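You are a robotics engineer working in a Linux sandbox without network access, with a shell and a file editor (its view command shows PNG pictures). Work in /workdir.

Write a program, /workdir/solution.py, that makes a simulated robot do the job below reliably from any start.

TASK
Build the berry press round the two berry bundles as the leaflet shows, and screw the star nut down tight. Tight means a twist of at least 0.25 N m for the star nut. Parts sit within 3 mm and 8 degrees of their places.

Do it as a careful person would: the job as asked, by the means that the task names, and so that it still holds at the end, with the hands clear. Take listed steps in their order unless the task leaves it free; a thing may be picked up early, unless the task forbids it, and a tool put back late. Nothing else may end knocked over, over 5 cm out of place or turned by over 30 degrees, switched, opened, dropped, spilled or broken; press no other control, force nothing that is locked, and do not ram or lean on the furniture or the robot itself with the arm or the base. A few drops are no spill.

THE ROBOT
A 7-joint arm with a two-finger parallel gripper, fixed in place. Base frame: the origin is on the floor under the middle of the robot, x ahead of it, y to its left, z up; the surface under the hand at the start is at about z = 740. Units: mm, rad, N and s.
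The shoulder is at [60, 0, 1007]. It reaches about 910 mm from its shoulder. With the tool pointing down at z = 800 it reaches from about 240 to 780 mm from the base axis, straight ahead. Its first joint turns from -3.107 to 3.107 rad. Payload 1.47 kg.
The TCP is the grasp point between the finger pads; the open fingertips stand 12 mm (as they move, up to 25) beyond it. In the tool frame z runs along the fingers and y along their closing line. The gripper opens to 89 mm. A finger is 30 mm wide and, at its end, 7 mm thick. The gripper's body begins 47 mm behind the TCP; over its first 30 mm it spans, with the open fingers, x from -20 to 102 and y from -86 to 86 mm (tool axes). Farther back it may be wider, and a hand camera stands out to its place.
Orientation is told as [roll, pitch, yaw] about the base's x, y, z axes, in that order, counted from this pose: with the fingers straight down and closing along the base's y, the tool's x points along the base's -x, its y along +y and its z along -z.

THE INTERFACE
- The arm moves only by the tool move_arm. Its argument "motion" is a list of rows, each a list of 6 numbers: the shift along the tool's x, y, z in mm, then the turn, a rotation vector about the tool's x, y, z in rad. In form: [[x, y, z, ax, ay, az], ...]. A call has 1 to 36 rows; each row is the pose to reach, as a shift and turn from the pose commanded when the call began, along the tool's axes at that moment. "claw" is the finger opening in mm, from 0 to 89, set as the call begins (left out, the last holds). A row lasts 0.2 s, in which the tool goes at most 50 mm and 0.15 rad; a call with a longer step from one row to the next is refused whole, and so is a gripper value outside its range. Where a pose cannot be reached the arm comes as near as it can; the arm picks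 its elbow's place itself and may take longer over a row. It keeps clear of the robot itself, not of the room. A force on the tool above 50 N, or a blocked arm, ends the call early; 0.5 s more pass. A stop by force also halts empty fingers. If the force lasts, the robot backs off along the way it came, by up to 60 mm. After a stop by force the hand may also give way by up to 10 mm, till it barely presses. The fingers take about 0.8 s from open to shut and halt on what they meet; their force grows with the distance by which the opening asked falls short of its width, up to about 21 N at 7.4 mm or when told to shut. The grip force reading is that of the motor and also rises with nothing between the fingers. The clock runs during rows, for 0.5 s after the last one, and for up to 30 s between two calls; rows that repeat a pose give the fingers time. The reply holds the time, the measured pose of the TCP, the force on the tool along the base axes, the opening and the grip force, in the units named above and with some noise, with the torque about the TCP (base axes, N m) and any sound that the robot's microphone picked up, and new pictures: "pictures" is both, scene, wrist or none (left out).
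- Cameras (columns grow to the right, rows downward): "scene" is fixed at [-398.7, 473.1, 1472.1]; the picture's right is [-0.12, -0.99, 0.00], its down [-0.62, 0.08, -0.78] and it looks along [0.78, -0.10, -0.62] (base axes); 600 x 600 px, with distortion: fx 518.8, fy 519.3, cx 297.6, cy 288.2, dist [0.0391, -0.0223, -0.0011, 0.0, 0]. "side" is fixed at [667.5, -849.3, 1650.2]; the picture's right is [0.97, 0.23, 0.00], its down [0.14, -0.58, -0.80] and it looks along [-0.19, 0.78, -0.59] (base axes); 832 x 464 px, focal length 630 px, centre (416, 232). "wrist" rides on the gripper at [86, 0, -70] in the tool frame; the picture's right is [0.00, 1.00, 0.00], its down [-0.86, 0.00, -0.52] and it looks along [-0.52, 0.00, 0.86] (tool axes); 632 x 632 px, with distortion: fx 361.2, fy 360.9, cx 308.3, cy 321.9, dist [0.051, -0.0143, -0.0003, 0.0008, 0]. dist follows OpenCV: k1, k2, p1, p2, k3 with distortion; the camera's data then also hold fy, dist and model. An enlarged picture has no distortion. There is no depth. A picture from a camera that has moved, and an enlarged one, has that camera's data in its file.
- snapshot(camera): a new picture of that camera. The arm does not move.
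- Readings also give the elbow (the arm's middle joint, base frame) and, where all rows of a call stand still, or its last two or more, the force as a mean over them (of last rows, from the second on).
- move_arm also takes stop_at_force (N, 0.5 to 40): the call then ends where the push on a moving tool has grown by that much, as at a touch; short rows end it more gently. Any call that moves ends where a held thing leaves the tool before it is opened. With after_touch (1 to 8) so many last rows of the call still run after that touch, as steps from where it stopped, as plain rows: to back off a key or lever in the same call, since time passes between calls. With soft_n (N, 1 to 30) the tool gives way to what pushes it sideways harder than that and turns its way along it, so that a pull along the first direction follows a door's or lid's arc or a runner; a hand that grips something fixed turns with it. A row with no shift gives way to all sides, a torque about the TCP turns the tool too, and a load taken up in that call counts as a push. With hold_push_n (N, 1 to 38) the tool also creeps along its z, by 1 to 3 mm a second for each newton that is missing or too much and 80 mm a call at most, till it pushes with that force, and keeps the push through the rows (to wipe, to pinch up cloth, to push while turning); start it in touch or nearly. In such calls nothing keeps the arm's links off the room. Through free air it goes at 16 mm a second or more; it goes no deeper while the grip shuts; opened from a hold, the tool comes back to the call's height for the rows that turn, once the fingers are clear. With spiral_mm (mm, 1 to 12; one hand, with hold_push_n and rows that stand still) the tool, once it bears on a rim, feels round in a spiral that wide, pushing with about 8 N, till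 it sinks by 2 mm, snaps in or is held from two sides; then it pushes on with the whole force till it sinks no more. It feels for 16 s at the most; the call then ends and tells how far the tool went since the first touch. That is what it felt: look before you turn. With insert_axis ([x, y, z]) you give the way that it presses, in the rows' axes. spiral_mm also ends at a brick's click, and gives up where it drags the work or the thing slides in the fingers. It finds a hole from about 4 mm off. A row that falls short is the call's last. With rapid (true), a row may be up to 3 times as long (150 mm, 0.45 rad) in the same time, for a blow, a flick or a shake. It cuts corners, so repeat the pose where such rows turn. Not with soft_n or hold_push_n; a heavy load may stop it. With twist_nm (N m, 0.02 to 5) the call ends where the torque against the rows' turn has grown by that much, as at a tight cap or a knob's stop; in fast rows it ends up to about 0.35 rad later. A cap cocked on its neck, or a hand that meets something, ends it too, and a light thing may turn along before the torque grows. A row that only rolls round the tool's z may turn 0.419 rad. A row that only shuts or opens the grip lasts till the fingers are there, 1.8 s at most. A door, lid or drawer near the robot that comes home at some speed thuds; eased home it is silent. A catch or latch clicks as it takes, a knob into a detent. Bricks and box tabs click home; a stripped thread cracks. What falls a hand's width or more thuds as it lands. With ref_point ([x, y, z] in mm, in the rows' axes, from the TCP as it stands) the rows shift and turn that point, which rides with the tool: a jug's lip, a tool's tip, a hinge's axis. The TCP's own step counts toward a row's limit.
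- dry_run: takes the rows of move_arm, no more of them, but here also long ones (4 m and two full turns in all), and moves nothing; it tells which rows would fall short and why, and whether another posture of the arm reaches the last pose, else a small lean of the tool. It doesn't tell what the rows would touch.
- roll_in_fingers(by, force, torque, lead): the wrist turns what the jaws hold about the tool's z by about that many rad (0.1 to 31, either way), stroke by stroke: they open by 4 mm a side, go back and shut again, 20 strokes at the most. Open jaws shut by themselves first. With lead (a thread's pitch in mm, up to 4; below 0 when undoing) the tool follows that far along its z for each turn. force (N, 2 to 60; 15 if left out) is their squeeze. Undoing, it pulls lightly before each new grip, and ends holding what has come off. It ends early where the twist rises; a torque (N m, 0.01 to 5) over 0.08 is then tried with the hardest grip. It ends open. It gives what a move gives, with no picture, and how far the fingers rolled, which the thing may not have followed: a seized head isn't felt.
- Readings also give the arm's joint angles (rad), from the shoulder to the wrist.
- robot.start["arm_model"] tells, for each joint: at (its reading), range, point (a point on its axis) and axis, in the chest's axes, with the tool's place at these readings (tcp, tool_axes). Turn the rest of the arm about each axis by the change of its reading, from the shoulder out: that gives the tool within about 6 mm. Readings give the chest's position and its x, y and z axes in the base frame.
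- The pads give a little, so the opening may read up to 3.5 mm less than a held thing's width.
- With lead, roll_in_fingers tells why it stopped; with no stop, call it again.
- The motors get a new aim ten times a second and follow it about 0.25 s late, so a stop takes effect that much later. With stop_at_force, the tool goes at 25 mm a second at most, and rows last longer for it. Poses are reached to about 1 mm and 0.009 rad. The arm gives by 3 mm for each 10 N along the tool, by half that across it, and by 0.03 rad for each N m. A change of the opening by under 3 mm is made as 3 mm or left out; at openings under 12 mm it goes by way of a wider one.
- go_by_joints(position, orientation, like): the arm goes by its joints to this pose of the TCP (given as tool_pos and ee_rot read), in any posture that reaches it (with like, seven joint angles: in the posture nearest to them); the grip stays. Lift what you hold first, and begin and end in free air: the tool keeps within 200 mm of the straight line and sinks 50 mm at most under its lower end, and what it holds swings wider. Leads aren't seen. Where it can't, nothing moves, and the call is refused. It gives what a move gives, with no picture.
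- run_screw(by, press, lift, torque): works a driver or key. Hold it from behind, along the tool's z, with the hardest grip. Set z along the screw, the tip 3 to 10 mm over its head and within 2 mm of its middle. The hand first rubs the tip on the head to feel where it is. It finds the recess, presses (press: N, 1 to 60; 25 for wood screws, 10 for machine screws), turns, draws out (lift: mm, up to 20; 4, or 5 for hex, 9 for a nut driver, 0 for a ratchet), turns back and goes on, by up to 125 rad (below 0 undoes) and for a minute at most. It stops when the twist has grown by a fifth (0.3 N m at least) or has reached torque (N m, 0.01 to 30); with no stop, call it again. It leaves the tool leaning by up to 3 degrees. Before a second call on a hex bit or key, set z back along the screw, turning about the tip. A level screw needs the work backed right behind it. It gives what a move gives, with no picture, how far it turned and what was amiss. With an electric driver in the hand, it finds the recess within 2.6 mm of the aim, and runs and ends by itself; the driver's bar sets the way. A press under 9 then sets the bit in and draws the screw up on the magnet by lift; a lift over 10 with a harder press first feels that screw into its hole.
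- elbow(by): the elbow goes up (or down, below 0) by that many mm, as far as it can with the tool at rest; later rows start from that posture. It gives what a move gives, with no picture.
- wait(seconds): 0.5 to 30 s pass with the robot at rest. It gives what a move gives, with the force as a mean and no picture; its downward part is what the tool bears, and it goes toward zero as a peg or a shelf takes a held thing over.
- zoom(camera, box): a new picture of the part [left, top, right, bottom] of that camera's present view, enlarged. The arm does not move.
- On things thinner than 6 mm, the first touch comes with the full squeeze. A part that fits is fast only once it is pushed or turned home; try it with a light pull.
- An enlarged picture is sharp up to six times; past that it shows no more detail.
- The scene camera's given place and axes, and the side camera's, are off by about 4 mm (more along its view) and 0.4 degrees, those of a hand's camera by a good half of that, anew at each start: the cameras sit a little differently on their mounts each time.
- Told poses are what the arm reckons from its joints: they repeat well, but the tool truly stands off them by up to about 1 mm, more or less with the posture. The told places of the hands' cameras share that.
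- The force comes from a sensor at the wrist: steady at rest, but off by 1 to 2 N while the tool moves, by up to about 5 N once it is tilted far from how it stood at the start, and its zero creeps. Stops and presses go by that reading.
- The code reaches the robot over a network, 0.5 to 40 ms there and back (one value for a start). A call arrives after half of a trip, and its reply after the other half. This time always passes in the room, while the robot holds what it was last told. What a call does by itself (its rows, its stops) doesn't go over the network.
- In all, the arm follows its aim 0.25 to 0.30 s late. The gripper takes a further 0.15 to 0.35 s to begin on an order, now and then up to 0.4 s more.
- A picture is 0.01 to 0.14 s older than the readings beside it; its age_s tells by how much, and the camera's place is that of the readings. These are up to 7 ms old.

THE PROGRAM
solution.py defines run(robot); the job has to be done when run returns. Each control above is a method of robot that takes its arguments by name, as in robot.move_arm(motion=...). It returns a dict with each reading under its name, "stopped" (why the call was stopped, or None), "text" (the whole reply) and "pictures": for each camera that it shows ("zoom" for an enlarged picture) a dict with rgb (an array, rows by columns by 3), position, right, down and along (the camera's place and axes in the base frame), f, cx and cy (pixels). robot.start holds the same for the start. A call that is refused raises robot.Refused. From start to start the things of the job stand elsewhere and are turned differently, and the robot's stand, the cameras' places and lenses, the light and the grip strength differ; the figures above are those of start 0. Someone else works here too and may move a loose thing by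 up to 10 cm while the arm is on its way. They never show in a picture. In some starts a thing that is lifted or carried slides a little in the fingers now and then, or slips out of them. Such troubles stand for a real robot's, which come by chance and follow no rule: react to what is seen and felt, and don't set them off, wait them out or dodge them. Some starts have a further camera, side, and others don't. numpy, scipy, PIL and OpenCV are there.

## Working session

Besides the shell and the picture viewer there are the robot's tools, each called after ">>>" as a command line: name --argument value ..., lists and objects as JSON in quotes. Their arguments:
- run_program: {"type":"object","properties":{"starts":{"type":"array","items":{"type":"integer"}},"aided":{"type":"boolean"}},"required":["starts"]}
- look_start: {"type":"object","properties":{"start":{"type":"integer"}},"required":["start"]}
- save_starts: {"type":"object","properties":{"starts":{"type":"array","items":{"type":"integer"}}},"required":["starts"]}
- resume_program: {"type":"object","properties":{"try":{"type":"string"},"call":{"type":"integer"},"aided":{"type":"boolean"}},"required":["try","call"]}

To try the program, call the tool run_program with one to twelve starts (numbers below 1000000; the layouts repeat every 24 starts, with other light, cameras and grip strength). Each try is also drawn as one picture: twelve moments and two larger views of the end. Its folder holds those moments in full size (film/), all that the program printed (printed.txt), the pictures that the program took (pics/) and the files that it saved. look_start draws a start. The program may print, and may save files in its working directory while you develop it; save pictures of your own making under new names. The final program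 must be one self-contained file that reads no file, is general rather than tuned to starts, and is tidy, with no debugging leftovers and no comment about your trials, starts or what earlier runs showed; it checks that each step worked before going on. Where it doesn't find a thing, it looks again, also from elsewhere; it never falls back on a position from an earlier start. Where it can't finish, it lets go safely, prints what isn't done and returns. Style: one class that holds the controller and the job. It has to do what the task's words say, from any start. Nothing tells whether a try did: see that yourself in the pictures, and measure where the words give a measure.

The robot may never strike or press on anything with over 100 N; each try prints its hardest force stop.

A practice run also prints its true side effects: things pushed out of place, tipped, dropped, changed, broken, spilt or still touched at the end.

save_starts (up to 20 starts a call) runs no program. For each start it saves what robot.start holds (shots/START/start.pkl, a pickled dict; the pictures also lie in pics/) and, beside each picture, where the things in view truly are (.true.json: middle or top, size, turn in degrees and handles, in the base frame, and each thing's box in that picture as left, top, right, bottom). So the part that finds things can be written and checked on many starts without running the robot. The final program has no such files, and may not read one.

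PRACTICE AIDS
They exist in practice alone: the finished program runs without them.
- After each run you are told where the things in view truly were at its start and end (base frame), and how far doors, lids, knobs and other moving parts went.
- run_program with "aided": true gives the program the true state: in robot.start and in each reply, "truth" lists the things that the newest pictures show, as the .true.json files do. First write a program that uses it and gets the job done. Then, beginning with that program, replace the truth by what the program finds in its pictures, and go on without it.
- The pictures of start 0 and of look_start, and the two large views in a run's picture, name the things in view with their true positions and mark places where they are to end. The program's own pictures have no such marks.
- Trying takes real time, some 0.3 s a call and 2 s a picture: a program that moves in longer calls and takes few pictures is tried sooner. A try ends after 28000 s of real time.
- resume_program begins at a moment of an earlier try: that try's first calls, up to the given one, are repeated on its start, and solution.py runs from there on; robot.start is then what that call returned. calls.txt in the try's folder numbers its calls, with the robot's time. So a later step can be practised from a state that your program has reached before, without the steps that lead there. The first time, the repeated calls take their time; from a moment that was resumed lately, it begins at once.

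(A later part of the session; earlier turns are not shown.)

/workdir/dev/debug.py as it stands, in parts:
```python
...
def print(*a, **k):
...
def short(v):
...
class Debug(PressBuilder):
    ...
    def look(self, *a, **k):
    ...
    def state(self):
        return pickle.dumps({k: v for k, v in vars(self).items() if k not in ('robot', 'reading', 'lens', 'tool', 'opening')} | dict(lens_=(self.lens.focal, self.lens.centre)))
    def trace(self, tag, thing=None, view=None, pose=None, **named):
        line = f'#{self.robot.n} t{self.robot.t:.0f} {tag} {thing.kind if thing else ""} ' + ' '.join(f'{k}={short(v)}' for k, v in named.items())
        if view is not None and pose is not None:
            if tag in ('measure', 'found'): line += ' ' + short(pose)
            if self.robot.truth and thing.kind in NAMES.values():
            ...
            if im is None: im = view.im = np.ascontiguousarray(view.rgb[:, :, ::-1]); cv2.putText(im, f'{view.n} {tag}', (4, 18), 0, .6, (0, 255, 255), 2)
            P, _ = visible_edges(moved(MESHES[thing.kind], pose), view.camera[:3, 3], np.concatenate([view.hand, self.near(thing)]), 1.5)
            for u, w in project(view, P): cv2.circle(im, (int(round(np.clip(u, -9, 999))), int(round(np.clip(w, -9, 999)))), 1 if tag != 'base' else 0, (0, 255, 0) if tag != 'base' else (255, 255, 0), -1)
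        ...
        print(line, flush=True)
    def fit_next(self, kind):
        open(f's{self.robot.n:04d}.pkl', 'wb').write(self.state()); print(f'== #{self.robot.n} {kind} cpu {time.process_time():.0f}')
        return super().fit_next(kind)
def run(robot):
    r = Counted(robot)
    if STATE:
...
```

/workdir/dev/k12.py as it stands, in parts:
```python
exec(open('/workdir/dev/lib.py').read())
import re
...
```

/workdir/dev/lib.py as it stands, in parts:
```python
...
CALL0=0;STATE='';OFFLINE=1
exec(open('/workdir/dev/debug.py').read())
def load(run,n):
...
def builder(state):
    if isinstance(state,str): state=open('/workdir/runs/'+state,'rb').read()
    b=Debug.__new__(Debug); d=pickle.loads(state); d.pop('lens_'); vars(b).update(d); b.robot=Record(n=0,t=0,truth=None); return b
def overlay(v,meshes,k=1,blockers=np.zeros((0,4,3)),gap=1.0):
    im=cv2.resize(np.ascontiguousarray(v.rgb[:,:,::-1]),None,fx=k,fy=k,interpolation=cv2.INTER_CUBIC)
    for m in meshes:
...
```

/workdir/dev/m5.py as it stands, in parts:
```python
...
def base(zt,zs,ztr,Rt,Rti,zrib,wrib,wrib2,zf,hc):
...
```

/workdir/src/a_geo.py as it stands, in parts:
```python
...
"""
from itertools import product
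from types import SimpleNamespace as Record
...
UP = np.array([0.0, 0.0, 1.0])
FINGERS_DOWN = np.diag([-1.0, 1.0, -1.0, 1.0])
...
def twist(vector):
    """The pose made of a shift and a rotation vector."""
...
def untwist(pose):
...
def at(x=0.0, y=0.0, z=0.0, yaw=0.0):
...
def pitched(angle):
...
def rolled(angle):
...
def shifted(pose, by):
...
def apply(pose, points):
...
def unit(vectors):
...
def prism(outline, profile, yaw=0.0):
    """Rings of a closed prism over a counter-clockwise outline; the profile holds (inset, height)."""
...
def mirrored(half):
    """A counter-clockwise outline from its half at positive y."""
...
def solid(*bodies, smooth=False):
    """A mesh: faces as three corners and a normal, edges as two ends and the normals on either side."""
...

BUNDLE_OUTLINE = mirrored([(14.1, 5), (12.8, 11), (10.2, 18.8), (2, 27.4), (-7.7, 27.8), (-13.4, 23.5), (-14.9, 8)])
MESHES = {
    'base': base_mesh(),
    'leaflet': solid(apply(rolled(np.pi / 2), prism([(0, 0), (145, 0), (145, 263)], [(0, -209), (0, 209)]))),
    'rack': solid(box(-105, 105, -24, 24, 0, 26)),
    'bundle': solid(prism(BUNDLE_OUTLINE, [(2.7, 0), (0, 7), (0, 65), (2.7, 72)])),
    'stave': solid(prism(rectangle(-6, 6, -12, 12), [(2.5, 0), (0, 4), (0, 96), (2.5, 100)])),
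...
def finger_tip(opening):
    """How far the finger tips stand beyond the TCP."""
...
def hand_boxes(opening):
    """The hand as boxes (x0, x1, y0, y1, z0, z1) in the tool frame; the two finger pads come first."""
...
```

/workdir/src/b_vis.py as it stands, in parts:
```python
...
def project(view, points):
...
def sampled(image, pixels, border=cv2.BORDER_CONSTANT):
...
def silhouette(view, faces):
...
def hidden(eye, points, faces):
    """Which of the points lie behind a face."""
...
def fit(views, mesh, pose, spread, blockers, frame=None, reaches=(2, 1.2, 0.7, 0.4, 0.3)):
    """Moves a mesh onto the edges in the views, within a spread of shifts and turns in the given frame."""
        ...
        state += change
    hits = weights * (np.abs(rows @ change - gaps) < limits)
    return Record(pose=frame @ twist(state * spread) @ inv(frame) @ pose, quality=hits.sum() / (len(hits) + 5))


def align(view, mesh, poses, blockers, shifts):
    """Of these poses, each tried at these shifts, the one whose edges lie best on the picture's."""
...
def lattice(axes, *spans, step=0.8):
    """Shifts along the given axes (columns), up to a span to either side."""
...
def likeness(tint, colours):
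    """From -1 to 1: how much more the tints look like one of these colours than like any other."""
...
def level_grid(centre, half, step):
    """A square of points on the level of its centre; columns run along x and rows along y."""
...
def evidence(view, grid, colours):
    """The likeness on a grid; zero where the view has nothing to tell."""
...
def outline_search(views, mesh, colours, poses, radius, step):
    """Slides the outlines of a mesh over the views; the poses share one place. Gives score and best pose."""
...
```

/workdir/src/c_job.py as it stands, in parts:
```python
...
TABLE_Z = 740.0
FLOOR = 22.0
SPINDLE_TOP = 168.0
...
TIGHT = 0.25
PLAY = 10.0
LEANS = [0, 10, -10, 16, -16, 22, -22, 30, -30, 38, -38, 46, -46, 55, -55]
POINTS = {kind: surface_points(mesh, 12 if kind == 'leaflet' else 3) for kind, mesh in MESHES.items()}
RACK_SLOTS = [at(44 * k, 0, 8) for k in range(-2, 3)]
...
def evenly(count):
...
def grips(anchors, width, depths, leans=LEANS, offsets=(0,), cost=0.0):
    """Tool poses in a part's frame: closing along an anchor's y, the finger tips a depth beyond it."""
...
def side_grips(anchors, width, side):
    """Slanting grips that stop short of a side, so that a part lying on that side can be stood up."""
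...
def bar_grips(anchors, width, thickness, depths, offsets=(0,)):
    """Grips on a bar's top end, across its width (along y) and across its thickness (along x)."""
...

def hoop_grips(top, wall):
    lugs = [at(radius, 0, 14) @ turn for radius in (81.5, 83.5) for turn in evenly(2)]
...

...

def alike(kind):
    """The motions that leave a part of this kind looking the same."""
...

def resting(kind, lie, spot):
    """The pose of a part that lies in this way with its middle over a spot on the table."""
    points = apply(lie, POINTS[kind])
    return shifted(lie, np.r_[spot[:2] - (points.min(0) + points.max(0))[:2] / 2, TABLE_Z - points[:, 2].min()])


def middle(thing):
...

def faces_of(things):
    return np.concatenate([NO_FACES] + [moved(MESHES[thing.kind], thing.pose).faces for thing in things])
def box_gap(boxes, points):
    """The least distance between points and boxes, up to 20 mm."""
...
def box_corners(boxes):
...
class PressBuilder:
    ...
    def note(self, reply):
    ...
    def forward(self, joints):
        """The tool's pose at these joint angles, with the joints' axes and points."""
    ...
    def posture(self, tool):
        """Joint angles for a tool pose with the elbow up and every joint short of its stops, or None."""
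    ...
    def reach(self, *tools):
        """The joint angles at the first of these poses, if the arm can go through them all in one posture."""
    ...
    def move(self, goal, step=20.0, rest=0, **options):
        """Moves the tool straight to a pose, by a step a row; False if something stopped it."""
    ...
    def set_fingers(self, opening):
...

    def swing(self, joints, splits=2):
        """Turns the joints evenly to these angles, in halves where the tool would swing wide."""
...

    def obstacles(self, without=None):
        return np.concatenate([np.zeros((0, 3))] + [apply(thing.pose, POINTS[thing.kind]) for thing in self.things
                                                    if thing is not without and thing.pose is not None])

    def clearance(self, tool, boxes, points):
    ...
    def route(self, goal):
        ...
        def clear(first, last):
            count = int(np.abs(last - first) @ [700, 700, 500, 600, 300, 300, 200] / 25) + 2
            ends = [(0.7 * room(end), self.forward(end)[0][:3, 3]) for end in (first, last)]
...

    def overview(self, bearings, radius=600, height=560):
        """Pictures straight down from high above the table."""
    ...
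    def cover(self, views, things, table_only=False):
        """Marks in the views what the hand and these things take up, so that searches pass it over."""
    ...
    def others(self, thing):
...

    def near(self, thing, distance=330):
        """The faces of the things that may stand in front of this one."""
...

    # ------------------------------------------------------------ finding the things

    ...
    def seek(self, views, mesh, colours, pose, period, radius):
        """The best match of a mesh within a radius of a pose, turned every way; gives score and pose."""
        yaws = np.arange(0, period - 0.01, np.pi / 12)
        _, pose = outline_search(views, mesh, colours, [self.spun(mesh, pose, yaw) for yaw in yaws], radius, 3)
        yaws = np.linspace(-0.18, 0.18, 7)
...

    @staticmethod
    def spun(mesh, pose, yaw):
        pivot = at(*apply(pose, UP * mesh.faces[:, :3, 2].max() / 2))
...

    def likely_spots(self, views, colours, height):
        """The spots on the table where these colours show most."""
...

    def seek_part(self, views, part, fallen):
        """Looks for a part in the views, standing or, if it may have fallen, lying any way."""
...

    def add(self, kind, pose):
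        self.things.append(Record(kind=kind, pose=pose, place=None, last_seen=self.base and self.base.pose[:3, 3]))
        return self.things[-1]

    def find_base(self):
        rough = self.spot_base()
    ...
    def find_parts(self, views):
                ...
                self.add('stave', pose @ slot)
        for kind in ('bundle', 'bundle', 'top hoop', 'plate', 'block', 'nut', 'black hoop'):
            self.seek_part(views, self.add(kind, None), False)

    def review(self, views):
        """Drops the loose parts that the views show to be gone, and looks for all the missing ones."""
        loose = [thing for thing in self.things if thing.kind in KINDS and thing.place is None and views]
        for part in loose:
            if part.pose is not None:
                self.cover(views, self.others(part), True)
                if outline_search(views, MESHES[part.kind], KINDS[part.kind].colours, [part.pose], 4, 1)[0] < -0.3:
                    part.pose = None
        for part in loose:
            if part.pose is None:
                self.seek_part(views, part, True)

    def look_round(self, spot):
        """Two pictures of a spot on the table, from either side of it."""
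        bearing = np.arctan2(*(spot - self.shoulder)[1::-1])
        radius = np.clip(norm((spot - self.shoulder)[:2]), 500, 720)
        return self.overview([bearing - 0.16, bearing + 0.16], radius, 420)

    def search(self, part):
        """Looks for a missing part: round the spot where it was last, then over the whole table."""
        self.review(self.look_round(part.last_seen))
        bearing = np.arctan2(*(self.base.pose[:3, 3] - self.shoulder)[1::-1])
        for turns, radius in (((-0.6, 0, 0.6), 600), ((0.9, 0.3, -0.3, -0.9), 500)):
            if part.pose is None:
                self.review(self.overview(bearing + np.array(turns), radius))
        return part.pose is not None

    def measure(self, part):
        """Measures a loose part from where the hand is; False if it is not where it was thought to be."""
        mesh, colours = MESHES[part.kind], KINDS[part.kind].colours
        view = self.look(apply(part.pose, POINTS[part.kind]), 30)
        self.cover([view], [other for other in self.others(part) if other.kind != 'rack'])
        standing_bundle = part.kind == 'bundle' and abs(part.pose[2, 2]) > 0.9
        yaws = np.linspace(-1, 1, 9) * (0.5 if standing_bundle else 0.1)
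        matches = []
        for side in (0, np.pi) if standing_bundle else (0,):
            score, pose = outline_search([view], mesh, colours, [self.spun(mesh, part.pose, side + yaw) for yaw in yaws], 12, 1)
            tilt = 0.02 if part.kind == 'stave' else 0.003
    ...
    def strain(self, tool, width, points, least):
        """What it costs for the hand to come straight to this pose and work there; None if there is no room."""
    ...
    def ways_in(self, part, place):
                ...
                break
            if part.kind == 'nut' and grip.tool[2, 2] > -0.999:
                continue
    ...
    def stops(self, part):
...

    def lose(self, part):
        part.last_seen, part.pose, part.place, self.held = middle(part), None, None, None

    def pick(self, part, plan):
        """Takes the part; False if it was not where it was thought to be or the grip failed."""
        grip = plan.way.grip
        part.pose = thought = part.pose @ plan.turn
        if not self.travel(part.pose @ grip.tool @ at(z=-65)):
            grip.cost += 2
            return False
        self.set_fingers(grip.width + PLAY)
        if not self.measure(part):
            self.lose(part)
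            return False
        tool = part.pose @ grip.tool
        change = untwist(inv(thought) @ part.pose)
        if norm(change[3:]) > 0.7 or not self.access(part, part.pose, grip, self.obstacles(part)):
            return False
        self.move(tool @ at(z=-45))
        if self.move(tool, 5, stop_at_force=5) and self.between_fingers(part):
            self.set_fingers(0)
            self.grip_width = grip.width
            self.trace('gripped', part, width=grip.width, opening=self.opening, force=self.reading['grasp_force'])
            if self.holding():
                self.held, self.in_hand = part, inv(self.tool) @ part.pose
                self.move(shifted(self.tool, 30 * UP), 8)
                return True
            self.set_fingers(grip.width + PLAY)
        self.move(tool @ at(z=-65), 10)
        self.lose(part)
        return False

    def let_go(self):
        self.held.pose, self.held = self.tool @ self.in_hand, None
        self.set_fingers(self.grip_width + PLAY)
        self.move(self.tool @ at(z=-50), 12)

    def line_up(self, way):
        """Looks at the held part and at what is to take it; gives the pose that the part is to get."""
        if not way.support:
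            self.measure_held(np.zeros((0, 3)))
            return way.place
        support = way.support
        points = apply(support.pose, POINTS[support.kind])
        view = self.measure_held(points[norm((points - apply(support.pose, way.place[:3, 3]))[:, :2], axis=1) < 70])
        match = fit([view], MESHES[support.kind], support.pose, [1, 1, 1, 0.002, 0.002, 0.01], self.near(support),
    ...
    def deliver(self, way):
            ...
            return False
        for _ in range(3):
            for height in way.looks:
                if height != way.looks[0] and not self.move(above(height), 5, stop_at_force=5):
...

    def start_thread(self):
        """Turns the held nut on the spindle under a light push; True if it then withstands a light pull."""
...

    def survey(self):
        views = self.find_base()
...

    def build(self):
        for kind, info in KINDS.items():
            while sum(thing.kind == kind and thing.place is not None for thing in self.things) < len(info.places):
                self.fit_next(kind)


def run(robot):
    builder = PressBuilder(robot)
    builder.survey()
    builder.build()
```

View /workdir/dev/t.png

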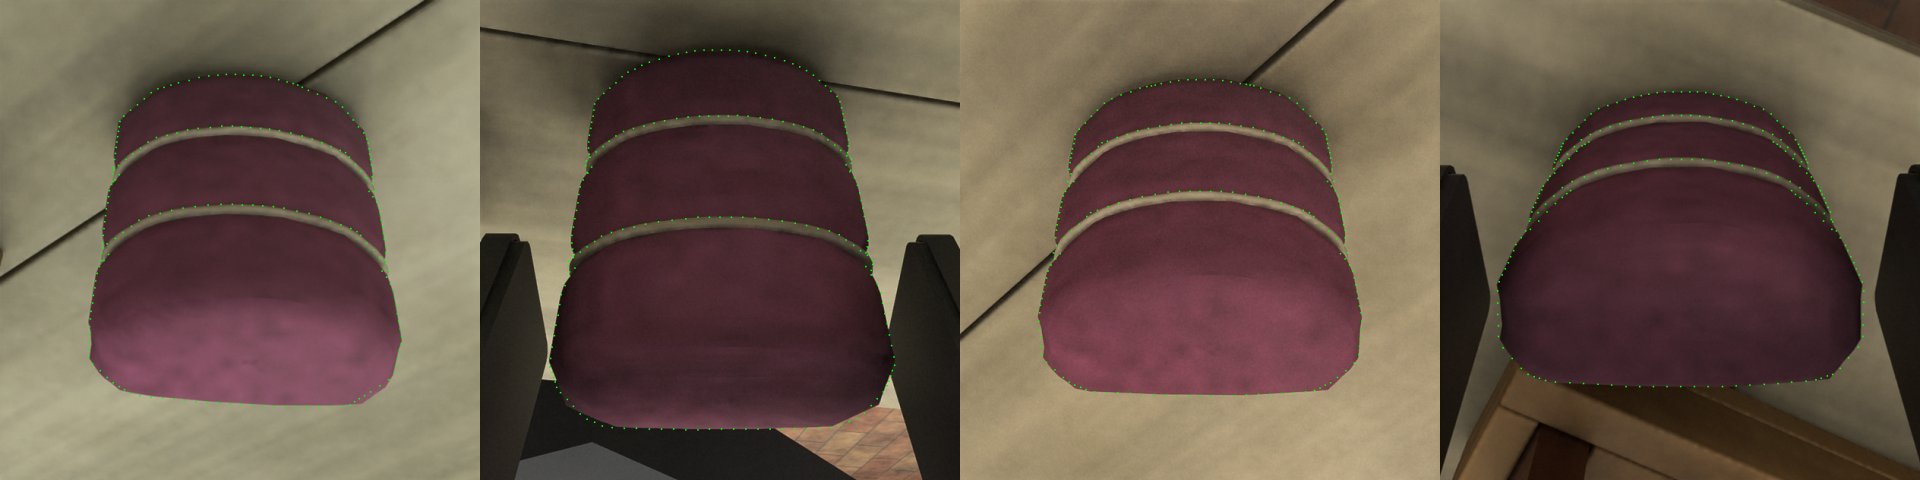

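```bash
cd /workdir && cp -r src dev/src_014
python - <<'EOF'
p='src/a_geo.py'; s=open(p).read()
s=s.replace('''BUNDLE_OUTLINE = mirrored([(14.1, 5), (12.8, 11), (10.2, 18.8), (2, 27.4), (-7.7, 27.8), (-13.4, 23.5), (-14.9, 8)])
MESHES''','''def bundle_mesh():
    outline = np.array(mirrored([(14.1, 4.7), (12.8, 11.6), (9.7, 19.8), (2, 27.1), (-7.7, 27.5), (-13.2, 23.7), (-14.4, 8.7)]))

    def ring(scale, z):
        return np.c_[(outline - [1.5, 0]) * scale + [1.5, 0], np.full(len(outline), z)]

    half = [(0, 0), (0.81, 0), (1, 5.3), (1, 18.8), (0.93, 24), (1, 29.2)]
    body = np.array([ring(scale, z) for scale, z in half + [(scale, 72 - z) for scale, z in half[::-1]]])
    ties = [prism(ring(0.955, 0)[:, :2], [(-np.sin(a), z - np.cos(a)) for a in np.linspace(0, np.pi, 5)]) for z in (24, 48)]
    return solid(body, *ties, smooth=True)


MESHES''')
s=s.replace("solid(prism(BUNDLE_OUTLINE, [(2.7, 0), (0, 7), (0, 65), (2.7, 72)]))","bundle_mesh()")
open(p,'w').write(s)

p='src/b_vis.py'; s=open(p).read()
s=s.replace('''    hits = weights * (np.abs(rows @ change - gaps) < limits)
    return Record(pose=frame @ twist(state * spread) @ inv(frame) @ pose, quality=hits.sum() / (len(hits) + 5))''',
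'''    hits = np.split(weights * (np.abs(rows @ change - gaps) < limits), np.cumsum([len(item[0]) for item in found])[:-1])
    shares = [share.sum() / (len(share) + 5) for share in hits]
    return Record(pose=frame @ twist(state * spread) @ inv(frame) @ pose, quality=np.mean(shares), latest=shares[-1])''')
s+='''

def tumble_search(views, votes, points, spot):
    """Poses, in any attitude above a spot, at which the points fall on high votes in all the views; the best first."""
    random = np.random.default_rng(0)
    centre = (points.min(0) + points.max(0)) / 2
    points = random.choice(points, 120) - centre

    def scores(turns, places):
        placed = points @ turns.as_matrix().transpose(0, 2, 1) + places[:, None]
        seen = np.array([sampled(vote, project(view, placed)) for view, vote in zip(views, votes)])
        return (seen.min(0) + seen.mean(0)).mean(1) - np.maximum(spot[2] - placed[..., 2].min(1), 0) / 10

    turns = Rotation.from_quat(random.normal(size=(8000, 4)))
    places = spot + random.uniform([-50, -50, 5], [50, 50, 80], (8000, 3))
    best = np.argsort(-scores(turns, places))[:50]
    for size in 12 * 0.75 ** np.arange(10):
        steps = random.normal(0, size, (5000, 6)) * (np.arange(5000) % 100 > 0)[:, None]
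        turns = Rotation.from_rotvec(steps[:, 3:] / 35) * turns[np.repeat(best, 100)]
        places = places[np.repeat(best, 100)] + steps[:, :3]
        score = scores(turns, places)
        best = score.reshape(50, 100).argmax(1) + 100 * np.arange(50)
    return [twist(np.r_[places[k], turns[k].as_rotvec()]) @ at(*-centre) for k in best[np.argsort(-score[best])]]
'''
open(p,'w').write(s)

p='src/c_job.py'; s=open(p).read()
def swap(a,b,new):
    global s
    i=s.index(a); j=s.index(b,i); s=s[:i]+new+s[j:]
swap("def hoop_grips","def alike",'''def lug_grips():
    return [grip for radius in (80, 82) for grip in grips([at(radius, 0, 14) @ turn for turn in evenly(2)], 16, (12.3, 10),
                                                          [0, 4, -4, 8, -8], cost=(radius - 80) / 2)]


def wall_grips(top, inner, depths):
    """Grips across a hoop's wall, where the inner pad bears with its two edges."""
    inner = np.sqrt(inner ** 2 - 15 ** 2)
    walls = [at(yaw=np.radians(a)) @ at(0, (63.5 + inner) / 2, top) @ turn for a in range(-48, 49, 16) for turn in evenly(2)]
    return (grips(walls, 63.5 - inner, depths[:1], [0])
            + [grip for lean, depth in zip((16, 30, 42), depths[1:]) for grip in grips(walls, 63.5 - inner, [depth], [lean, -lean])])


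# For each kind, in the leaflet's order: its colour, the turns that leave it the same, whether it is the same upside
# down, its places in the base's frame, the heights above them from which it is lined up, how far it may be left to
# sink by itself, and its grips.
QUARTER = np.pi / 2
KINDS = {
    'bundle': Record(colours=['purple'], turns=evenly(1), flips=True,
                     places=[at(yaw=side * QUARTER) @ at(23.5, 0, FLOOR) for side in (1, -1)], looks=(155, 30),
                     drops=(0.5,), grips=bar_grips([at(-1, 0, 72) @ turn for turn in evenly(2)], 56, 30, (26, 20))),
    'stave': Record(colours=['brown'], turns=evenly(2), flips=True,
                    places=[at(yaw=np.radians(18 + 36 * k)) @ at(52, 0, FLOOR) for k in range(10)], looks=(110, 26),
                    drops=(0.5, 4, 7), grips=bar_grips([at(z=100)], 24, 12, (22, 18, 14), (0, 3, -3))),
    'black hoop': Record(colours=['black'], turns=evenly(2), flips=True, places=[at(0, 0, 40, QUARTER)], looks=(145, 90),
                         drops=(0.5,), grips=lug_grips() + wall_grips(14, 60.5, (12, 7.5, 4, 1.5))),
    'top hoop': Record(colours=['grey'], turns=evenly(2), flips=False, places=[at(0, 0, FLOOR + 86, QUARTER)],
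                       looks=(77, 22), drops=(8.1,), grips=wall_grips(17, 50, (10, 10.5, 7, 4.5))),
    'plate': Record(colours=['tan'], turns=evenly(12), flips=False, places=[at(z=FLOOR + 72)], looks=(84,),
                    drops=(0.5,), grips=grips([at(z=40)], 34, (20, 15))),
    'block': Record(colours=['brown'], turns=evenly(2), flips=True, places=[at(0, 0, FLOOR + 112, QUARTER)], looks=(44,),
                    drops=(0.5,), grips=bar_grips([at(z=22)], 28, 70, (17, 13, 9))),
    'nut': Record(colours=['red'], turns=evenly(6), flips=False, places=[at(z=SPINDLE_TOP)], looks=(10,),
                  drops=(0.0,), grips=grips([at(z=19)], 43, (15, 11, 7))),
}


''')
swap("def resting","def faces_of",'''def middle(kind, pose):
    return apply(pose, UP * POINTS[kind][:, 2].max() / 2)


def spun(mesh, pose, yaw):
    """A pose turned about the upright through the mesh's middle."""
    pivot = at(*apply(pose, UP * mesh.faces[:, :3, 2].max() / 2))
    return pivot @ at(yaw=yaw) @ inv(pivot) @ pose


def points_of(thing):
    return apply(thing.pose, POINTS[thing.kind])


''')
swap("    @staticmethod\n    def spun","    def likely_spots","")
s=s.replace("self.spun(","spun(")
swap("    def swing(","    def obstacles(",'''    def glide(self, joints):
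        """Leads the tool, row by row, along the way that it takes when the joints turn evenly to these angles."""
        start = np.array(self.reading['joint angles'])
        count = int(np.abs(joints - start) @ LEVERS / 30) + 1
        shares = (1 - np.cos(np.linspace(0, np.pi, int(1.6 * count) + 3)[1:])) / 2
        poses = [self.forward(start + (joints - start) * share)[0] for share in shares]
        for first in range(0, len(poses), 24):
            rows = [untwist(inv(self.tool) @ pose).tolist() for pose in poses[first:first + 24]]
            if not self.note(self.robot.move_arm(motion=rows)) or norm((poses[first + len(rows) - 1] - self.tool)[:3, 3]) > 12:
                return False
        return True

    def swing(self, joints):
        """Turns the joints evenly to these angles; a hoop, which is held far from its middle, is carried gently."""
        start = np.array(self.reading['joint angles'])
        path = np.array([self.forward(start + (joints - start) * share)[0][:3, 3] for share in np.linspace(0, 1, 9)])
        line = np.linspace(path[0], path[-1], 9)
        gently = self.held and 'hoop' in self.held.kind
        if gently or norm(path - line, axis=1).max() > 170 or path[:, 2].min() < line[:, 2].min() - 35:
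            return self.glide(joints)
        goal = self.forward(joints)[0]
        angles = Rotation.from_matrix((goal @ FINGERS_DOWN)[:3, :3]).as_euler('xyz')
        try:
            return self.note(self.robot.go_by_joints(position=goal[:3, 3].tolist(), orientation=angles.tolist(),
                                                     like=joints.tolist()))
        except self.robot.Refused:
            return self.glide(joints)

''')
s=s.replace("np.abs(last - first) @ [700, 700, 500, 600, 300, 300, 200] / 25","np.abs(last - first) @ LEVERS / 25")
s=s.replace("PLAY = 10.0\n","PLAY = 10.0\nLEVERS = np.array([700, 700, 500, 600, 300, 300, 300])\n")
s=s.replace("[apply(thing.pose, POINTS[thing.kind]) for thing in self.things\n                                                    if thing is not without and thing.pose is not None])","[points_of(thing) for thing in self.others(without)])")
s=s.replace("    def overview(self",'''    def look_at(self, points, slant=0.2, distance=260, facing_away=(), margin=30):
        """A picture of these points from about this slant and distance, from none of the given sides; None if there is no way."""
        tilt = np.arccos(self.camera_in_tool[2, 2])
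        centre, obstacles = (points.min(0) + points.max(0)) / 2, self.obstacles()
        options = []
        for turn, lean, further in product(evenly(12), (slant, slant + 0.2, abs(slant - 0.2), slant + 0.4), (0, 70, 150)):
            tool = turn @ pitched(tilt - lean) @ FINGERS_DOWN
            tool = shifted(tool, centre - apply(tool @ self.camera_in_tool, [0, -0.12 * distance, distance + further]))
            joints = self.posture(tool)
            if joints is not None and self.clearance(tool, hand_boxes(self.opening), obstacles) >= 20:
                along = (tool @ self.camera_in_tool)[:3, 2]
                alike_views = sum(max(0, 0.7 - norm(along - view.camera[:3, 2])) for view in facing_away)
                travel = np.abs(joints - self.reading['joint angles']).sum()
                options.append((4 * abs(lean - slant) + further / 100 + 8 * alike_views + travel / 5, tool))
        for _, tool in sorted(options, key=lambda option: option[0])[:5]:
            if self.travel(tool):
                return self.look(points, margin)
        return None

    def overview(self''')
swap("    def near(self","    # ------------------------------------------------------------ finding",'''    def near(self, thing, spot=None):
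        """The faces of the things that may stand in front of this one."""
        spot = thing.pose[:3, 3] if spot is None else spot
        return faces_of(other for other in self.others(thing) if norm((other.pose[:3, 3] - spot)[:2]) < 330)

''')
swap("    def seek_part(","    def find_base(",'''    def add(self, kind, pose):
        self.things.append(Record(kind=kind, pose=pose, place=None, last_pose=None, views=[]))
        return self.things[-1]

''')
swap("        for kind in ('bundle', 'bundle', 'top hoop'","    def trace(",'''        for kind in ('bundle', 'bundle', 'top hoop', 'plate', 'block', 'nut', 'black hoop'):
            self.cover(views, self.things, True)
            colours, period = KINDS[kind].colours, 2 * np.pi / len(KINDS[kind].turns)
            matches = [self.seek(views, MESHES[kind], colours, at(*spot[:2], TABLE_Z), period, 90)
                       for spot in self.likely_spots(views, colours, 15)]
            score, pose = max(matches, key=lambda match: match[0])
            self.add(kind, pose if score > 0.25 else None)
            self.trace('surveyed', self.things[-1], views[-1], pose, score=score, all=[float(m[0]) for m in matches])

    def best_fit(self, part, views, guesses, spread, **options):
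        blockers = self.near(part, guesses[0][:3, 3])
        matches = [fit(views, MESHES[part.kind], guess, spread, blockers, at(*middle(part.kind, guess)), **options)
                   for guess in guesses]
        return max(matches, key=lambda match: match.quality)

    def colour_share(self, part, view, pose):
        """From -1 to 1: how well the part's colour shows where it would be seen at this pose."""
        points = apply(pose, POINTS[part.kind][::3])
        points = points[~hidden(view.camera[:3, 3], points, np.concatenate([view.hand, self.near(part, pose[:3, 3])]))]
        view.open[:] = 1
        return evidence(view, points[None], KINDS[part.kind].colours).mean() if len(points) else 0.0

    def inspect(self, part):
        """Measures a loose part from above; False if it is not where it was thought to be."""
        view = self.look_at(points_of(part))
        if view is None:
            return False
        mesh, guesses = MESHES[part.kind], [part.pose]
        self.cover([view], [other for other in self.others(part) if other.kind != 'rack'])
        for side in (0, np.pi) if part.kind == 'bundle' else (0,):
            poses = [spun(mesh, part.pose, side + yaw) for yaw in np.linspace(-0.45, 0.45, 13)]
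            guesses.append(outline_search([view], mesh, KINDS[part.kind].colours, poses, 12, 1)[1])
        match = self.best_fit(part, [view], guesses, [3, 3, 0.5, 0.005, 0.005, 0.1])
        share = self.colour_share(part, view, match.pose)
        self.trace('inspect', part, view, match.pose, quality=match.quality, share=share)
        if match.quality < 0.6 or share < -0.3:
            return False
        part.pose, part.views = match.pose, [view]
        return True

    def confirm(self, part):
        """Takes one more picture of a measured part, from where the hand is; False if the part has gone."""
        views = part.views[-3:] + [self.look(points_of(part), 30)]
        match = self.best_fit(part, views, [part.pose], [1.5, 1.5, 1, 0.02, 0.02, 0.03])
        self.trace('confirm', part, views[-1], match.pose, quality=match.latest, mean=match.quality)
        if match.latest < 0.45:
            return False
        part.pose, part.views = match.pose, views
        return True

    def same_colour(self, part):
        colours = KINDS[part.kind].colours
        return [other for other in self.others(part) if (KINDS[other.kind].colours if other.kind in KINDS
                                                         else {'base': ['red'], 'rack': ['tan']}.get(other.kind)) == colours]

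    def identify(self, part, spot):
        """Looks at a spot from three sides for a part that may stand or lie there in any way."""
        mesh, kind = MESHES[part.kind], KINDS[part.kind]
        size = 45 + norm(np.ptp(POINTS[part.kind], axis=0)[[0, 2]]) / 2
        room, views = box_corners(np.array([[-size, size, -size, size, 0, 70]])) + [*spot[:2], TABLE_Z], []
        for slant in (0.2, 0.6, 0.6):
            view = self.look_at(room, slant, 320, views, 0)
            views += [view] if view else []
        return len(views) > 1 and self.recognise(part, spot, views, mesh, kind)

    def recognise(self, part, spot, views, mesh, kind):
        self.cover(views, self.same_colour(part), True)
        votes = []
        for view in views:
            vote = likeness(view.tint, kind.colours) * view.open
            vote = np.where(silhouette(view, self.near(part, spot)), np.maximum(vote, 0), vote)
            votes.append(cv2.GaussianBlur(vote, (0, 0), 1.5))
        upright = self.seek(views, mesh, kind.colours, at(*spot[:2], TABLE_Z), 2 * np.pi / len(kind.turns), 90)[1]
        tumbled = tumble_search(views, votes, POINTS[part.kind], np.r_[spot[:2], TABLE_Z])[:4]
        guesses = [pose @ turn for pose in [upright] + tumbled for turn in evenly(4)]
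        guesses += [] if part.last_pose is None else [part.last_pose]
        match = self.best_fit(part, views, guesses, [5, 5, 5, 0.15, 0.15, 0.15], reaches=(4, 3, 2, 1.2, 0.7, 0.4))
        match = self.best_fit(part, views, [match.pose], [2, 2, 2, 0.05, 0.05, 0.05])
        share = np.mean([self.colour_share(part, view, match.pose) for view in views])
        self.trace('found', part, views[-1], match.pose, quality=match.quality, share=share)
        twins = [other for other in self.others(part) if other.kind == part.kind
                 and norm(middle(part.kind, other.pose) - middle(part.kind, match.pose)) < 9]
        if match.quality < 0.55 or share < -0.2 or twins:
            return False
        part.pose, part.views = match.pose, views
        return True

    def search(self, part):
        """Looks for a missing part: round the spot where it was last, then over the whole table."""
        if self.tool[2, 3] < TABLE_Z + 200 and self.reach(shifted(self.tool, 80 * UP)) is not None:
            self.move(shifted(self.tool, 80 * UP), stop_at_force=8)
        bearing = np.arctan2(*(self.base.pose[:3, 3] - self.shoulder)[1::-1])
        for stage in range(3):
            if stage:
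                views = self.overview(bearing + np.linspace(-0.3, 0.3, 2 + stage) * (1 + stage), 700 - 100 * stage)
            elif part.last_pose is not None:
                room = level_grid([*middle(part.kind, part.last_pose)[:2], TABLE_Z], 220, 220).reshape(-1, 3)
                views = [view for view in [self.look_at(room, 0, 430)] if view]
            else:
                continue
            self.cover(views, self.same_colour(part), True)
            spots = self.likely_spots(views, KINDS[part.kind].colours, 15) if views else []
            spots = spots[:3] + ([] if stage else [middle(part.kind, part.last_pose)])
            if any(self.identify(part, spot) for spot in spots):
                return True
        return False

    def measure_held(self, points=np.zeros((0, 3))):
        """Measures how the part sits in the fingers, where it may have slid or swung; gives the view."""
        part = self.held
        mesh, pose = MESHES[part.kind], self.tool @ self.in_hand
        part.pose = pose
        view = self.look(np.concatenate([points_of(part), points]), 25)
        pads, blockers = self.tool @ at(z=finger_tip(self.opening) - 10), self.near(part)
        spread = [2, 1, 2, 0.05 if 'hoop' in part.kind else 0.02, 0.06, 0.02]
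        match = fit([view], mesh, pose, spread, blockers, pads)
        qualities = [match.quality]
        for angle in (0, -0.15, 0.15, -0.35, 0.35, -0.7, 0.7, -1.1, 1.1):
            if match.quality > (0.9 if abs(angle) < 0.2 else 0.7):
                break
            swung = [pads @ pitched(angle + more) @ inv(pads) @ pose for more in np.r_[0, np.linspace(-0.2, 0.2, 16)]]
            guess = align(view, mesh, swung, blockers, lattice(pads[:3, :3], 9, 0, 12, step=1.5))
            slid = fit([view], mesh, guess, spread, blockers, pads)
            qualities.append(slid.quality)
            match = slid if slid.quality > match.quality + 0.07 else match
        self.trace('held', part, view, match.pose, quality=match.quality, tried=qualities, slid=untwist(inv(pads) @ match.pose @ inv(pose) @ pads))
        part.pose = match.pose
        self.in_hand = inv(self.tool) @ part.pose
        return view

''')
swap("    def lose(","    def line_up(",'''    def lose(self, part):
        part.last_pose, part.pose, self.held = part.pose, None, None

    def lift(self):
        """Raises the held part straight up, clear of what it stood in."""
        points, obstacles = points_of(self.held), self.obstacles(self.held)
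        beside = obstacles[cKDTree(points[:, :2]).query(obstacles[:, :2])[0] < 4]
        rise = max(30, beside[:, 2].max(initial=0) - points[:, 2].min() + 12)
        return self.move(shifted(self.tool, UP * (rise if self.reach(shifted(self.tool, UP * rise)) is not None else 30)), 6)

    def pick(self, part, plan):
        """Takes the part; False if it was not where it was thought to be or the grip failed."""
        grip = plan.way.grip
        part.pose = part.pose @ plan.turn
        if not self.travel(part.pose @ grip.tool @ at(z=-65)):
            grip.cost += 2
            return False
        self.set_fingers(grip.width + PLAY)
        if not self.confirm(part):
            return False
        tool = part.pose @ grip.tool
        self.move(tool @ at(z=-45))
        if not self.move(tool, 5, stop_at_force=5):
            grip.cost += 1
        elif self.confirm(part):
            self.set_fingers(0)
            self.grip_width = grip.width
            self.trace('gripped', part, width=grip.width, opening=self.opening, force=self.reading['grasp_force'])
            if self.holding():
                self.held, self.in_hand = part, inv(self.tool) @ part.pose
                return True
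            grip.cost += 1
            self.set_fingers(grip.width + PLAY)
        self.move(tool @ at(z=-65), 10)
        return False

    def let_go(self):
        self.held.pose, self.held = self.tool @ self.in_hand, None
        self.set_fingers(self.grip_width + PLAY)
        self.move(self.tool @ at(z=-50), 12)

''')
s=s.replace("            self.measure_held(np.zeros((0, 3)))\n","            self.measure_held()\n")
s=s.replace("        points = apply(support.pose, POINTS[support.kind])\n","        points = points_of(support)\n")
swap("        for _ in range(3):\n            for height in way.looks:","    def start_thread(",'''        for nudge in (0, 2, -2):
            for height in way.looks:
                if height != way.looks[0] and not self.move(above(height), 5, stop_at_force=5):
                    break
                if not self.holding():
                    return False
                goal = shifted(self.line_up(way), nudge * unit(self.tool[:3, 0] * [1, 1, 0]))
                if not self.can_finish(way, goal):
                    self.move(shifted(self.tool, UP * (way.looks[0] - height)), 8)
                    return False
                if np.abs(untwist(inv(self.tool) @ above(height)) / [1, 1, 4, 0.02, 0.02, 0.02]).max() > 0.5:
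                    self.move(above(height), 5, rest=1)
            else:
                self.move(above(way.drop), 2.5, stop_at_force=5)
                self.trace('lowered', self.held, left=(self.tool - above(way.drop))[:3, 3], force=self.reading['ft_force'])
                if (self.tool - above(0))[2, 3] < max(8, way.drop + 2.5):
                    return self.holding()
            if not self.holding():
                return False
            self.move(shifted(self.tool, UP * (above(way.looks[0]) - self.tool)[2, 3]), 8)
        return False

    def set_down(self):
        """Puts the held part on a free spot; failing that, lowers it until it touches."""
        part = self.held
        part.pose = self.tool @ self.in_hand
        grip, points = Record(tool=inv(self.in_hand), width=self.grip_width), self.obstacles(part)
        ways = []
        for stop in chain(*self.stops(part)):
            there = self.access(part, stop.support.pose @ stop.place if stop.support else stop.place, grip, points)
            if there:
                turning = np.abs(there.joints - self.reading['joint angles']).sum()
                ways.append(Record(grip=grip, cost=there.cost + turning / 2 + len(ways) / 10, **vars(stop)))
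        delivered = any(self.holding() and self.deliver(way) for way in sorted(ways, key=lambda way: way.cost)[:2])
        if not delivered and self.holding():
            self.move(shifted(self.tool, UP * (TABLE_Z - apply(self.tool @ self.in_hand, POINTS[part.kind])[:, 2].min())),
                      5, stop_at_force=4)
        self.let_go()

    def in_place(self, part, place):
        """Whether the part's pose agrees with its place."""
        errors = np.array([untwist(inv(self.base.pose @ place @ at(z=20)) @ part.pose @ turn @ at(z=20)) for turn in alike(part.kind)])
        limits = [3, 3, 3, 0.06, 0.06, 0.3 if part.kind == 'plate' else 0.1]
        return bool((np.abs(errors) < limits).all(1).any())

    def seated(self, part, place):
        """Looks whether a part that has just been let go sits in its place."""
        part.pose = self.base.pose @ place
        view = self.look(points_of(part), 20)
        match = self.best_fit(part, [view], [part.pose], [0.7, 0.7, 2, 0.02, 0.02, 0.08])
        self.trace('seated', part, view, match.pose, quality=match.quality, off=untwist(inv(part.pose) @ match.pose))
        part.pose = match.pose
        return match.quality > 0.55 and self.in_place(part, place)

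''')
swap("    def fit_next(","    def survey(",'''    def locate(self, part):
        if part.pose is not None and not self.inspect(part):
            self.lose(part)
        if part.pose is None and not self.search(part):
            raise RuntimeError(f'the {part.kind} is not to be found')

    def attempt(self, part, place):
        """Takes the part to its place, or to a stop on the way; True once it is in its place."""
        self.locate(part)
        if part.kind != 'nut' and self.in_place(part, place):
            return True
        ways = self.ways_in(part, place)
        plan = self.plan(part, ways) if ways else None
        self.trace('plan', part, plan=plan and [plan.way.grip.tool, plan.way.grip.width, plan.way.support and plan.way.support.kind, plan.way.drop, plan.cost])
        if plan is None:
            raise RuntimeError(f'the {part.kind} cannot be gripped')
        if not self.pick(part, plan):
            return False
        final = plan.way.support is self.base
        if self.lift() and self.deliver(plan.way):
            if part.kind != 'nut' or not final:
                self.let_go()
                return final and self.seated(part, plan.way.place)
            if self.start_thread():
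                self.held = None
                return True
        if self.holding():
            plan.way.grip.cost += 1
            self.set_down()
        else:
            part.pose = self.tool @ self.in_hand
            self.lose(part)
        return False

    def fit_next(self, kind):
        taken = [thing.place for thing in self.things if thing.place is not None]
        place = next(place for place in KINDS[kind].places if not any(place is other for other in taken))
        loose = [thing for thing in self.things if thing.kind == kind and thing.place is None]
        part = min(loose, key=lambda thing: 0 if thing.pose is None else norm(thing.pose[:3, 3] - self.shoulder))
        if not any(self.attempt(part, place) for _ in range(10)):
            raise RuntimeError(f'the {kind} does not go into its place')
        part.pose, part.place, part.views = self.base.pose @ place, place, []

''')
swap("    def build(","def run(",'''    def build(self):
        for part in self.things:
            if part.pose is None:
                self.locate(part)
        for kind, info in KINDS.items():
            while sum(thing.kind == kind and thing.place is not None for thing in self.things) < len(info.places):
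                self.fit_next(kind)
        tight = self.tighten()
        self.move(self.tool @ at(z=-70), 12)
        if not tight:
            raise RuntimeError('the nut does not get tight')


''')
s=s.replace("for thing in self.things if thing.kind in KINDS and thing.place is None and views","XXX")
open(p,'w').write(s)
p='src/a_geo.py'; s=open(p).read(); s=s.replace("from itertools import product","from itertools import chain, product"); open(p,'w').write(s)

p='dev/debug.py'; s=open(p).read()
s=s.replace("('measure', 'found')","('inspect', 'found', 'surveyed')").replace("self.near(thing)]), 1.5)","self.near(thing, pose[:3, 3])]), 1.5)")
s=s.replace("        return pickle.dumps({k: v","        keep = [(t, getattr(t, 'views', [])) for t in self.things]\n        for t, _ in keep: t.views = []\n        try: return self.state_()\n        finally:\n            for t, v in keep: t.views = v\n    def state_(self):\n        return pickle.dumps({k: v")
s=s.replace("""tilt {t['tilt']}\"""","""tilt {t['tilt']}/{np.degrees(np.arccos(np.clip(pose[2, 2], -1, 1))):.0f}\"""")
open(p,'w').write(s)
p='dev/lib.py'; s=open(p).read()
s=s.replace("b.robot=Record(n=0,t=0,truth=None); return b","b.robot=Record(n=0,t=0,truth=None)\n    for t in b.things: t.last_pose=getattr(t,'last_pose',None); t.views=[]\n    return b")
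s+='''
def resting(kind, lie, spot):
    points = apply(lie, POINTS[kind])
    return shifted(lie, np.r_[spot[:2] - (points.min(0) + points.max(0))[:2] / 2, TABLE_Z - points[:, 2].min()])
'''
open(p,'w').write(s)
EOF
cat > dev/k8.py <<'EOF'
# offline plan check: k8.py run [lying]
exec(open('/workdir/dev/lib.py').read())
def fresh(run):
    b=builder(f'{run}/'+sorted(glob.glob(f'/workdir/runs/{run}/s0*.pkl'))[0].split('/')[-1]); b.reading={'joint angles':np.zeros(7)}; return b
def show(p): return short(p and [p.way.grip.tool,p.way.grip.width,p.way.support and p.way.support.kind,p.way.drop,p.cost])
if sys.argv[1]=='hoops':
  for s in range(12):
    b=fresh(f'014_start{s}'); print(s,end=' ')
    for kind,info in KINDS.items():
        for place in info.places:
            part=min([x for x in b.things if x.kind==kind and x.place is None],key=lambda x:norm(x.pose[:3,3]-b.shoulder) if x.pose is not None else 0)
            if 'hoop' in kind and part.pose is not None:
                ways=b.ways_in(part,place); print(len(ways),show(ways and b.plan(part,ways)),end=' ')
            part.pose,part.place=b.base.pose@place,place
    print()
else:
  b=fresh('014_start0')
  for kind,lies in (('stave',[pitched(QUARTER), rolled(QUARTER)]),('bundle',[pitched(-QUARTER), pitched(QUARTER), rolled(QUARTER)]),('block',[rolled(QUARTER), pitched(QUARTER)])):
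    part=min([x for x in b.things if x.kind==kind],key=lambda x:norm(x.pose[:3,3]-b.shoulder)); keep=part.pose; ways=b.ways_in(part,KINDS[kind].places[0])
    for lie in lies:
        for yaw in (0,1,2):
            t=time.time(); part.pose=resting(kind,at(yaw=yaw)@lie,np.array([280,640.])); print(kind,show(b.plan(part,ways)),round(time.time()-t),end='; '); part.pose=keep
        print()
EOF
python dev/k8.py hoops; python dev/k8.py lying
```

```text
0 24 [<81 -0 29 y-0 t4> 16 base 0.50 2.03] 38 [<-29 47 32 y32 t0> 15.80 base 8.10 5.84] 
1 24 [<81 -0 29 y-0 t4> 16 base 0.50 2.20] 36 [<-29 47 32 y-148 t0> 15.80 base 8.10 5.85] 
2 24 [<81 -0 29 y-0 t4> 16 base 0.50 2.01] 36 [<-29 47 32 y32 t0> 15.80 base 8.10 5.94] 
3 24 [<81 -0 29 y-0 t4> 16 base 0.50 2.03] 36 [<-29 47 32 y32 t0> 15.80 base 8.10 5.94] 
4 24 [<80 0 27 y180 t0> 16 None 0.00 7.93] 38 [<-29 47 32 y-148 t0> 15.80 base 8.10 5.91] 
5 24 [<81 -0 29 y-0 t4> 16 base 0.50 2.30] 36 [<35 44 33 y-48 t30> 15.80 base 8.10 7.55] 
6 24 [<81 -0 29 y-0 t4> 16 base 0.50 2.05] 38 [<-29 47 32 y-148 t0> 15.80 base 8.10 5.93] 
7 36 [<-29 47 32 y32 t0> 15.80 base 8.10 5.80] 
8 24 [<81 -0 29 y-0 t4> 16 base 0.50 2.01] 36 [<-29 47 32 y32 t0> 15.80 base 8.10 5.94] 
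9 24 [<82 0 29 y-0 t0> 16 base 0.50 2.62] 38 [<-29 47 32 y32 t0> 15.80 base 8.10 5.95] 
10 24 [<81 -0 29 y-0 t4> 16 base 0.50 2.05] 38 [<-29 47 32 y-148 t0> 15.80 base 8.10 5.87] 
11 24 [<80 0 29 y180 t0> 16 None 0.00 3.30] 35 [<-29 47 32 y-148 t0> 15.80 base 8.10 5.75] 
stave None 1; stave None 1; stave None 1; 
stave [<-0 -20 79 y-90 t55> 12 base 0.50 5.29] 1; stave [<-0 -20 92 y-90 t45> 12 base 0.50 4.88] 1; stave [<-0 -20 79 y-90 t55> 12 base 0.50 5.33] 2; 
bundle None 0; bundle None 1; bundle None 0; 
bundle [<-15 0 50 y180 t45> 56 base 0.50 4.87] 1; bundle [<-15 0 45 y180 t55> 56 base 0.50 5.70] 1; bundle [<-15 0 50 y180 t45> 56 base 0.50 5.03] 1; 
bundle [<-1 4 47 y-90 t55> 30 None 0.00 7.94] 1; bundle [<-1 -0 71 y90 t22> 30 None 0.00 3.90] 1; bundle [<-1 -3 52 y-90 t45> 30 None 0.00 7.21] 1; 
block None 4; block None 7; block None 5; 
block [<-5 0 28 y180 t38> 28 base 0.50 2.36] 0; block [<-6 0 27 y180 t55> 28 base 0.50 3.06] 0; block [<-5 0 28 y180 t38> 28 base 0.50 2.37] 0; 
```

```bash
cd /workdir && python - <<'EOF'
p='src/c_job.py'; s=open(p).read()
i=s.index("def lug_grips"); j=s.index("def wall_grips")
s=s[:i]+'''def lug_grips():
    """Grips on a hoop's lugs; the more of the lug they cover, the less the hoop droops."""
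    lugs = [at(80, 0, 14) @ turn for turn in evenly(2)]
    return grips(lugs, 16, [12.3], [0]) + grips(lugs, 16, [11.3], [4, -4], cost=1.5) + grips(lugs, 16, [10], [8, -8], cost=3)


'''+s[j:]
s=s.replace("wall_grips(14, 60.5, (12, 7.5, 4, 1.5))","wall_grips(14, 60.5, (11, 7, 3.5, 1))")
s=s.replace("if part.kind == 'nut' and grip.tool[2, 2] > -0.999:","if part.kind in ('top hoop', 'nut') and grip.tool[2, 2] > -0.999:")
s=s.replace("bar_grips([at(-1, 0, 72) @ turn","bar_grips([at(0, 0, 72) @ turn").replace("56, 30, (26, 20)","56, 28.6, (26, 20)")
open(p,'w').write(s)
EOF
cat > dev/k14.py <<'EOF'
exec(open('/workdir/dev/k8.py').read().split("if sys.argv")[0])
b=fresh('014_start0')
for kind,lie in (('stave',pitched(QUARTER)),('block',rolled(QUARTER)),('bundle',pitched(-QUARTER))):
    part=min([x for x in b.things if x.kind==kind],key=lambda x:norm(x.pose[:3,3]-b.shoulder)); pose=resting(kind,at(yaw=1)@lie,np.array([280,640.])); pts=b.obstacles(part)
    ways=b.ways_in(part,KINDS[kind].places[0]); rows=[]
    for g,t in product(KINDS[kind].grips,alike(kind)):
        tool=pose@t@g.tool
        if g.cost>=3 and tool[2,2]<-0.3:
            st=b.strain(tool,g.width,pts,1.5)
            if st is not None: rows.append((short(g.tool),g.width,round(box_gap(hand_boxes(g.width + PLAY), apply(inv(g.tool), POINTS[kind])),2),b.reach(tool, tool @ at(z=-65), shifted(tool, 30 * UP)) is not None,any(w.grip is g for w in ways)))
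    print(kind,len(rows),rows[:5], 'ok',sum(r[2]>=1 and r[3] for r in rows), 'inways',sum(r[4] for r in rows))
    print(short([b.clearance(pose@t@g.tool,hand_boxes(g.width),pts) for g,t in product(KINDS[kind].grips[-60::7],alike(kind)[:2])]))
EOF
python dev/k14.py
```

```text
stave 10 [('<-26 0 79 y180 t55>', 24, np.float64(5.0), False, False), ('<-26 0 79 y180 t55>', 24, np.float64(5.0), True, False), ('<-26 0 74 y180 t65>', 24, np.float64(5.0), False, False), ('<-26 0 74 y180 t65>', 24, np.float64(5.0), True, False), ('<26 0 74 y180 t65>', 24, np.float64(5.0), True, False)] ok 6 inways 0
[-47.00 -47.00 -47.00 -47.00 -47.00 -47.00 -47.00 -47.00 -47.00 -47.00 -47.00 -47.00 -47.00 -47.00 -47.00 -47.00 -47.00 -47.00]
block 24 [('<-0 -12 11 y-90 t35>', 70, np.float64(5.0), True, False), ('<-0 -12 11 y-90 t35>', 70, np.float64(5.0), False, False), ('<-0 -13 7 y-90 t45>', 70, np.float64(5.0), True, False), ('<-0 -13 7 y-90 t45>', 70, np.float64(5.0), False, False), ('<-0 -13 3 y-90 t55>', 70, np.float64(5.0), True, False)] ok 16 inways 0
[-80.97 -85.64 -178.35 -8.36 -94.00 -42.00 -44.75 -180.35 -263.84 -5.83 -146.47 -4.21 -2.55 -267.11 -4.17 -245.02 -25.50 -209.65]
bundle 9 [('<15 0 45 y180 t55>', 56, np.float64(5.53), True, True), ('<15 0 41 y180 t65>', 56, np.float64(5.5), True, False), ('<15 0 41 y180 t65>', 56, np.float64(5.5), False, False), ('<15 -0 50 y-0 t45>', 56, np.float64(5.6), False, True), ('<15 -0 50 y-0 t45>', 56, np.float64(5.6), False, True)] ok 4 inways 5
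[-46.90 -46.90 -46.90 -46.90 -46.90 -46.90 -46.90 -46.90 -46.90 -46.90 -46.90 -46.90 -46.90 -46.90 -46.90 -46.90 -46.90 -46.90]
```

```bash
cd /workdir && cat > dev/k14.py <<'EOF'
exec(open('/workdir/dev/k8.py').read().split("if sys.argv")[0])
b=fresh('014_start0'); kind='stave'
part=min([x for x in b.things if x.kind==kind],key=lambda x:norm(x.pose[:3,3]-b.shoulder)); pose=resting(kind,at(yaw=1)@pitched(QUARTER),np.array([280,640.])); pts=b.obstacles(part)
for g in side_grips([at(z=78)],24,6):
  for t in alike(kind):
    tool=pose@t@g.tool
    if tool[2,2]<-0.3:
        hb=hand_boxes(34); print(short(g.tool),'camup' if tool[2,0]>0 else 'camdown','%.1f %.1f'%(box_gap(hb,apply(inv(tool),pts)),apply(tool,box_corners(hb))[:,2].min()-740),b.posture(tool) is not None,end=' | ')
  print()
EOF
python dev/k14.py
```

```text
<-24 0 89 y180 t35> camup 0.0 2.8 False | <-24 0 89 y180 t35> camup 0.0 2.8 False | 
<-26 0 84 y180 t45> camup 0.5 2.9 False | <-26 0 84 y180 t45> camup 0.1 2.9 False | 
<-26 0 79 y180 t55> camup 16.7 2.9 False | <-26 0 79 y180 t55> camup 20.0 2.9 True | 
<-26 0 74 y180 t65> camup 20.0 3.0 False | <-26 0 74 y180 t65> camup 20.0 3.0 True | 
<24 0 89 y180 t35> camdown 0.0 -21.8 False | <24 0 89 y180 t35> camdown 0.0 -21.8 False | 
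<26 0 84 y180 t45> camdown 0.0 0.4 False | <26 0 84 y180 t45> camdown 0.0 0.4 False | 
<26 0 79 y180 t55> camdown 0.0 2.9 False | <26 0 79 y180 t55> camdown 11.4 2.9 True | 
<26 0 74 y180 t65> camdown 0.0 3.0 False | <26 0 74 y180 t65> camdown 19.0 3.0 True | 
```

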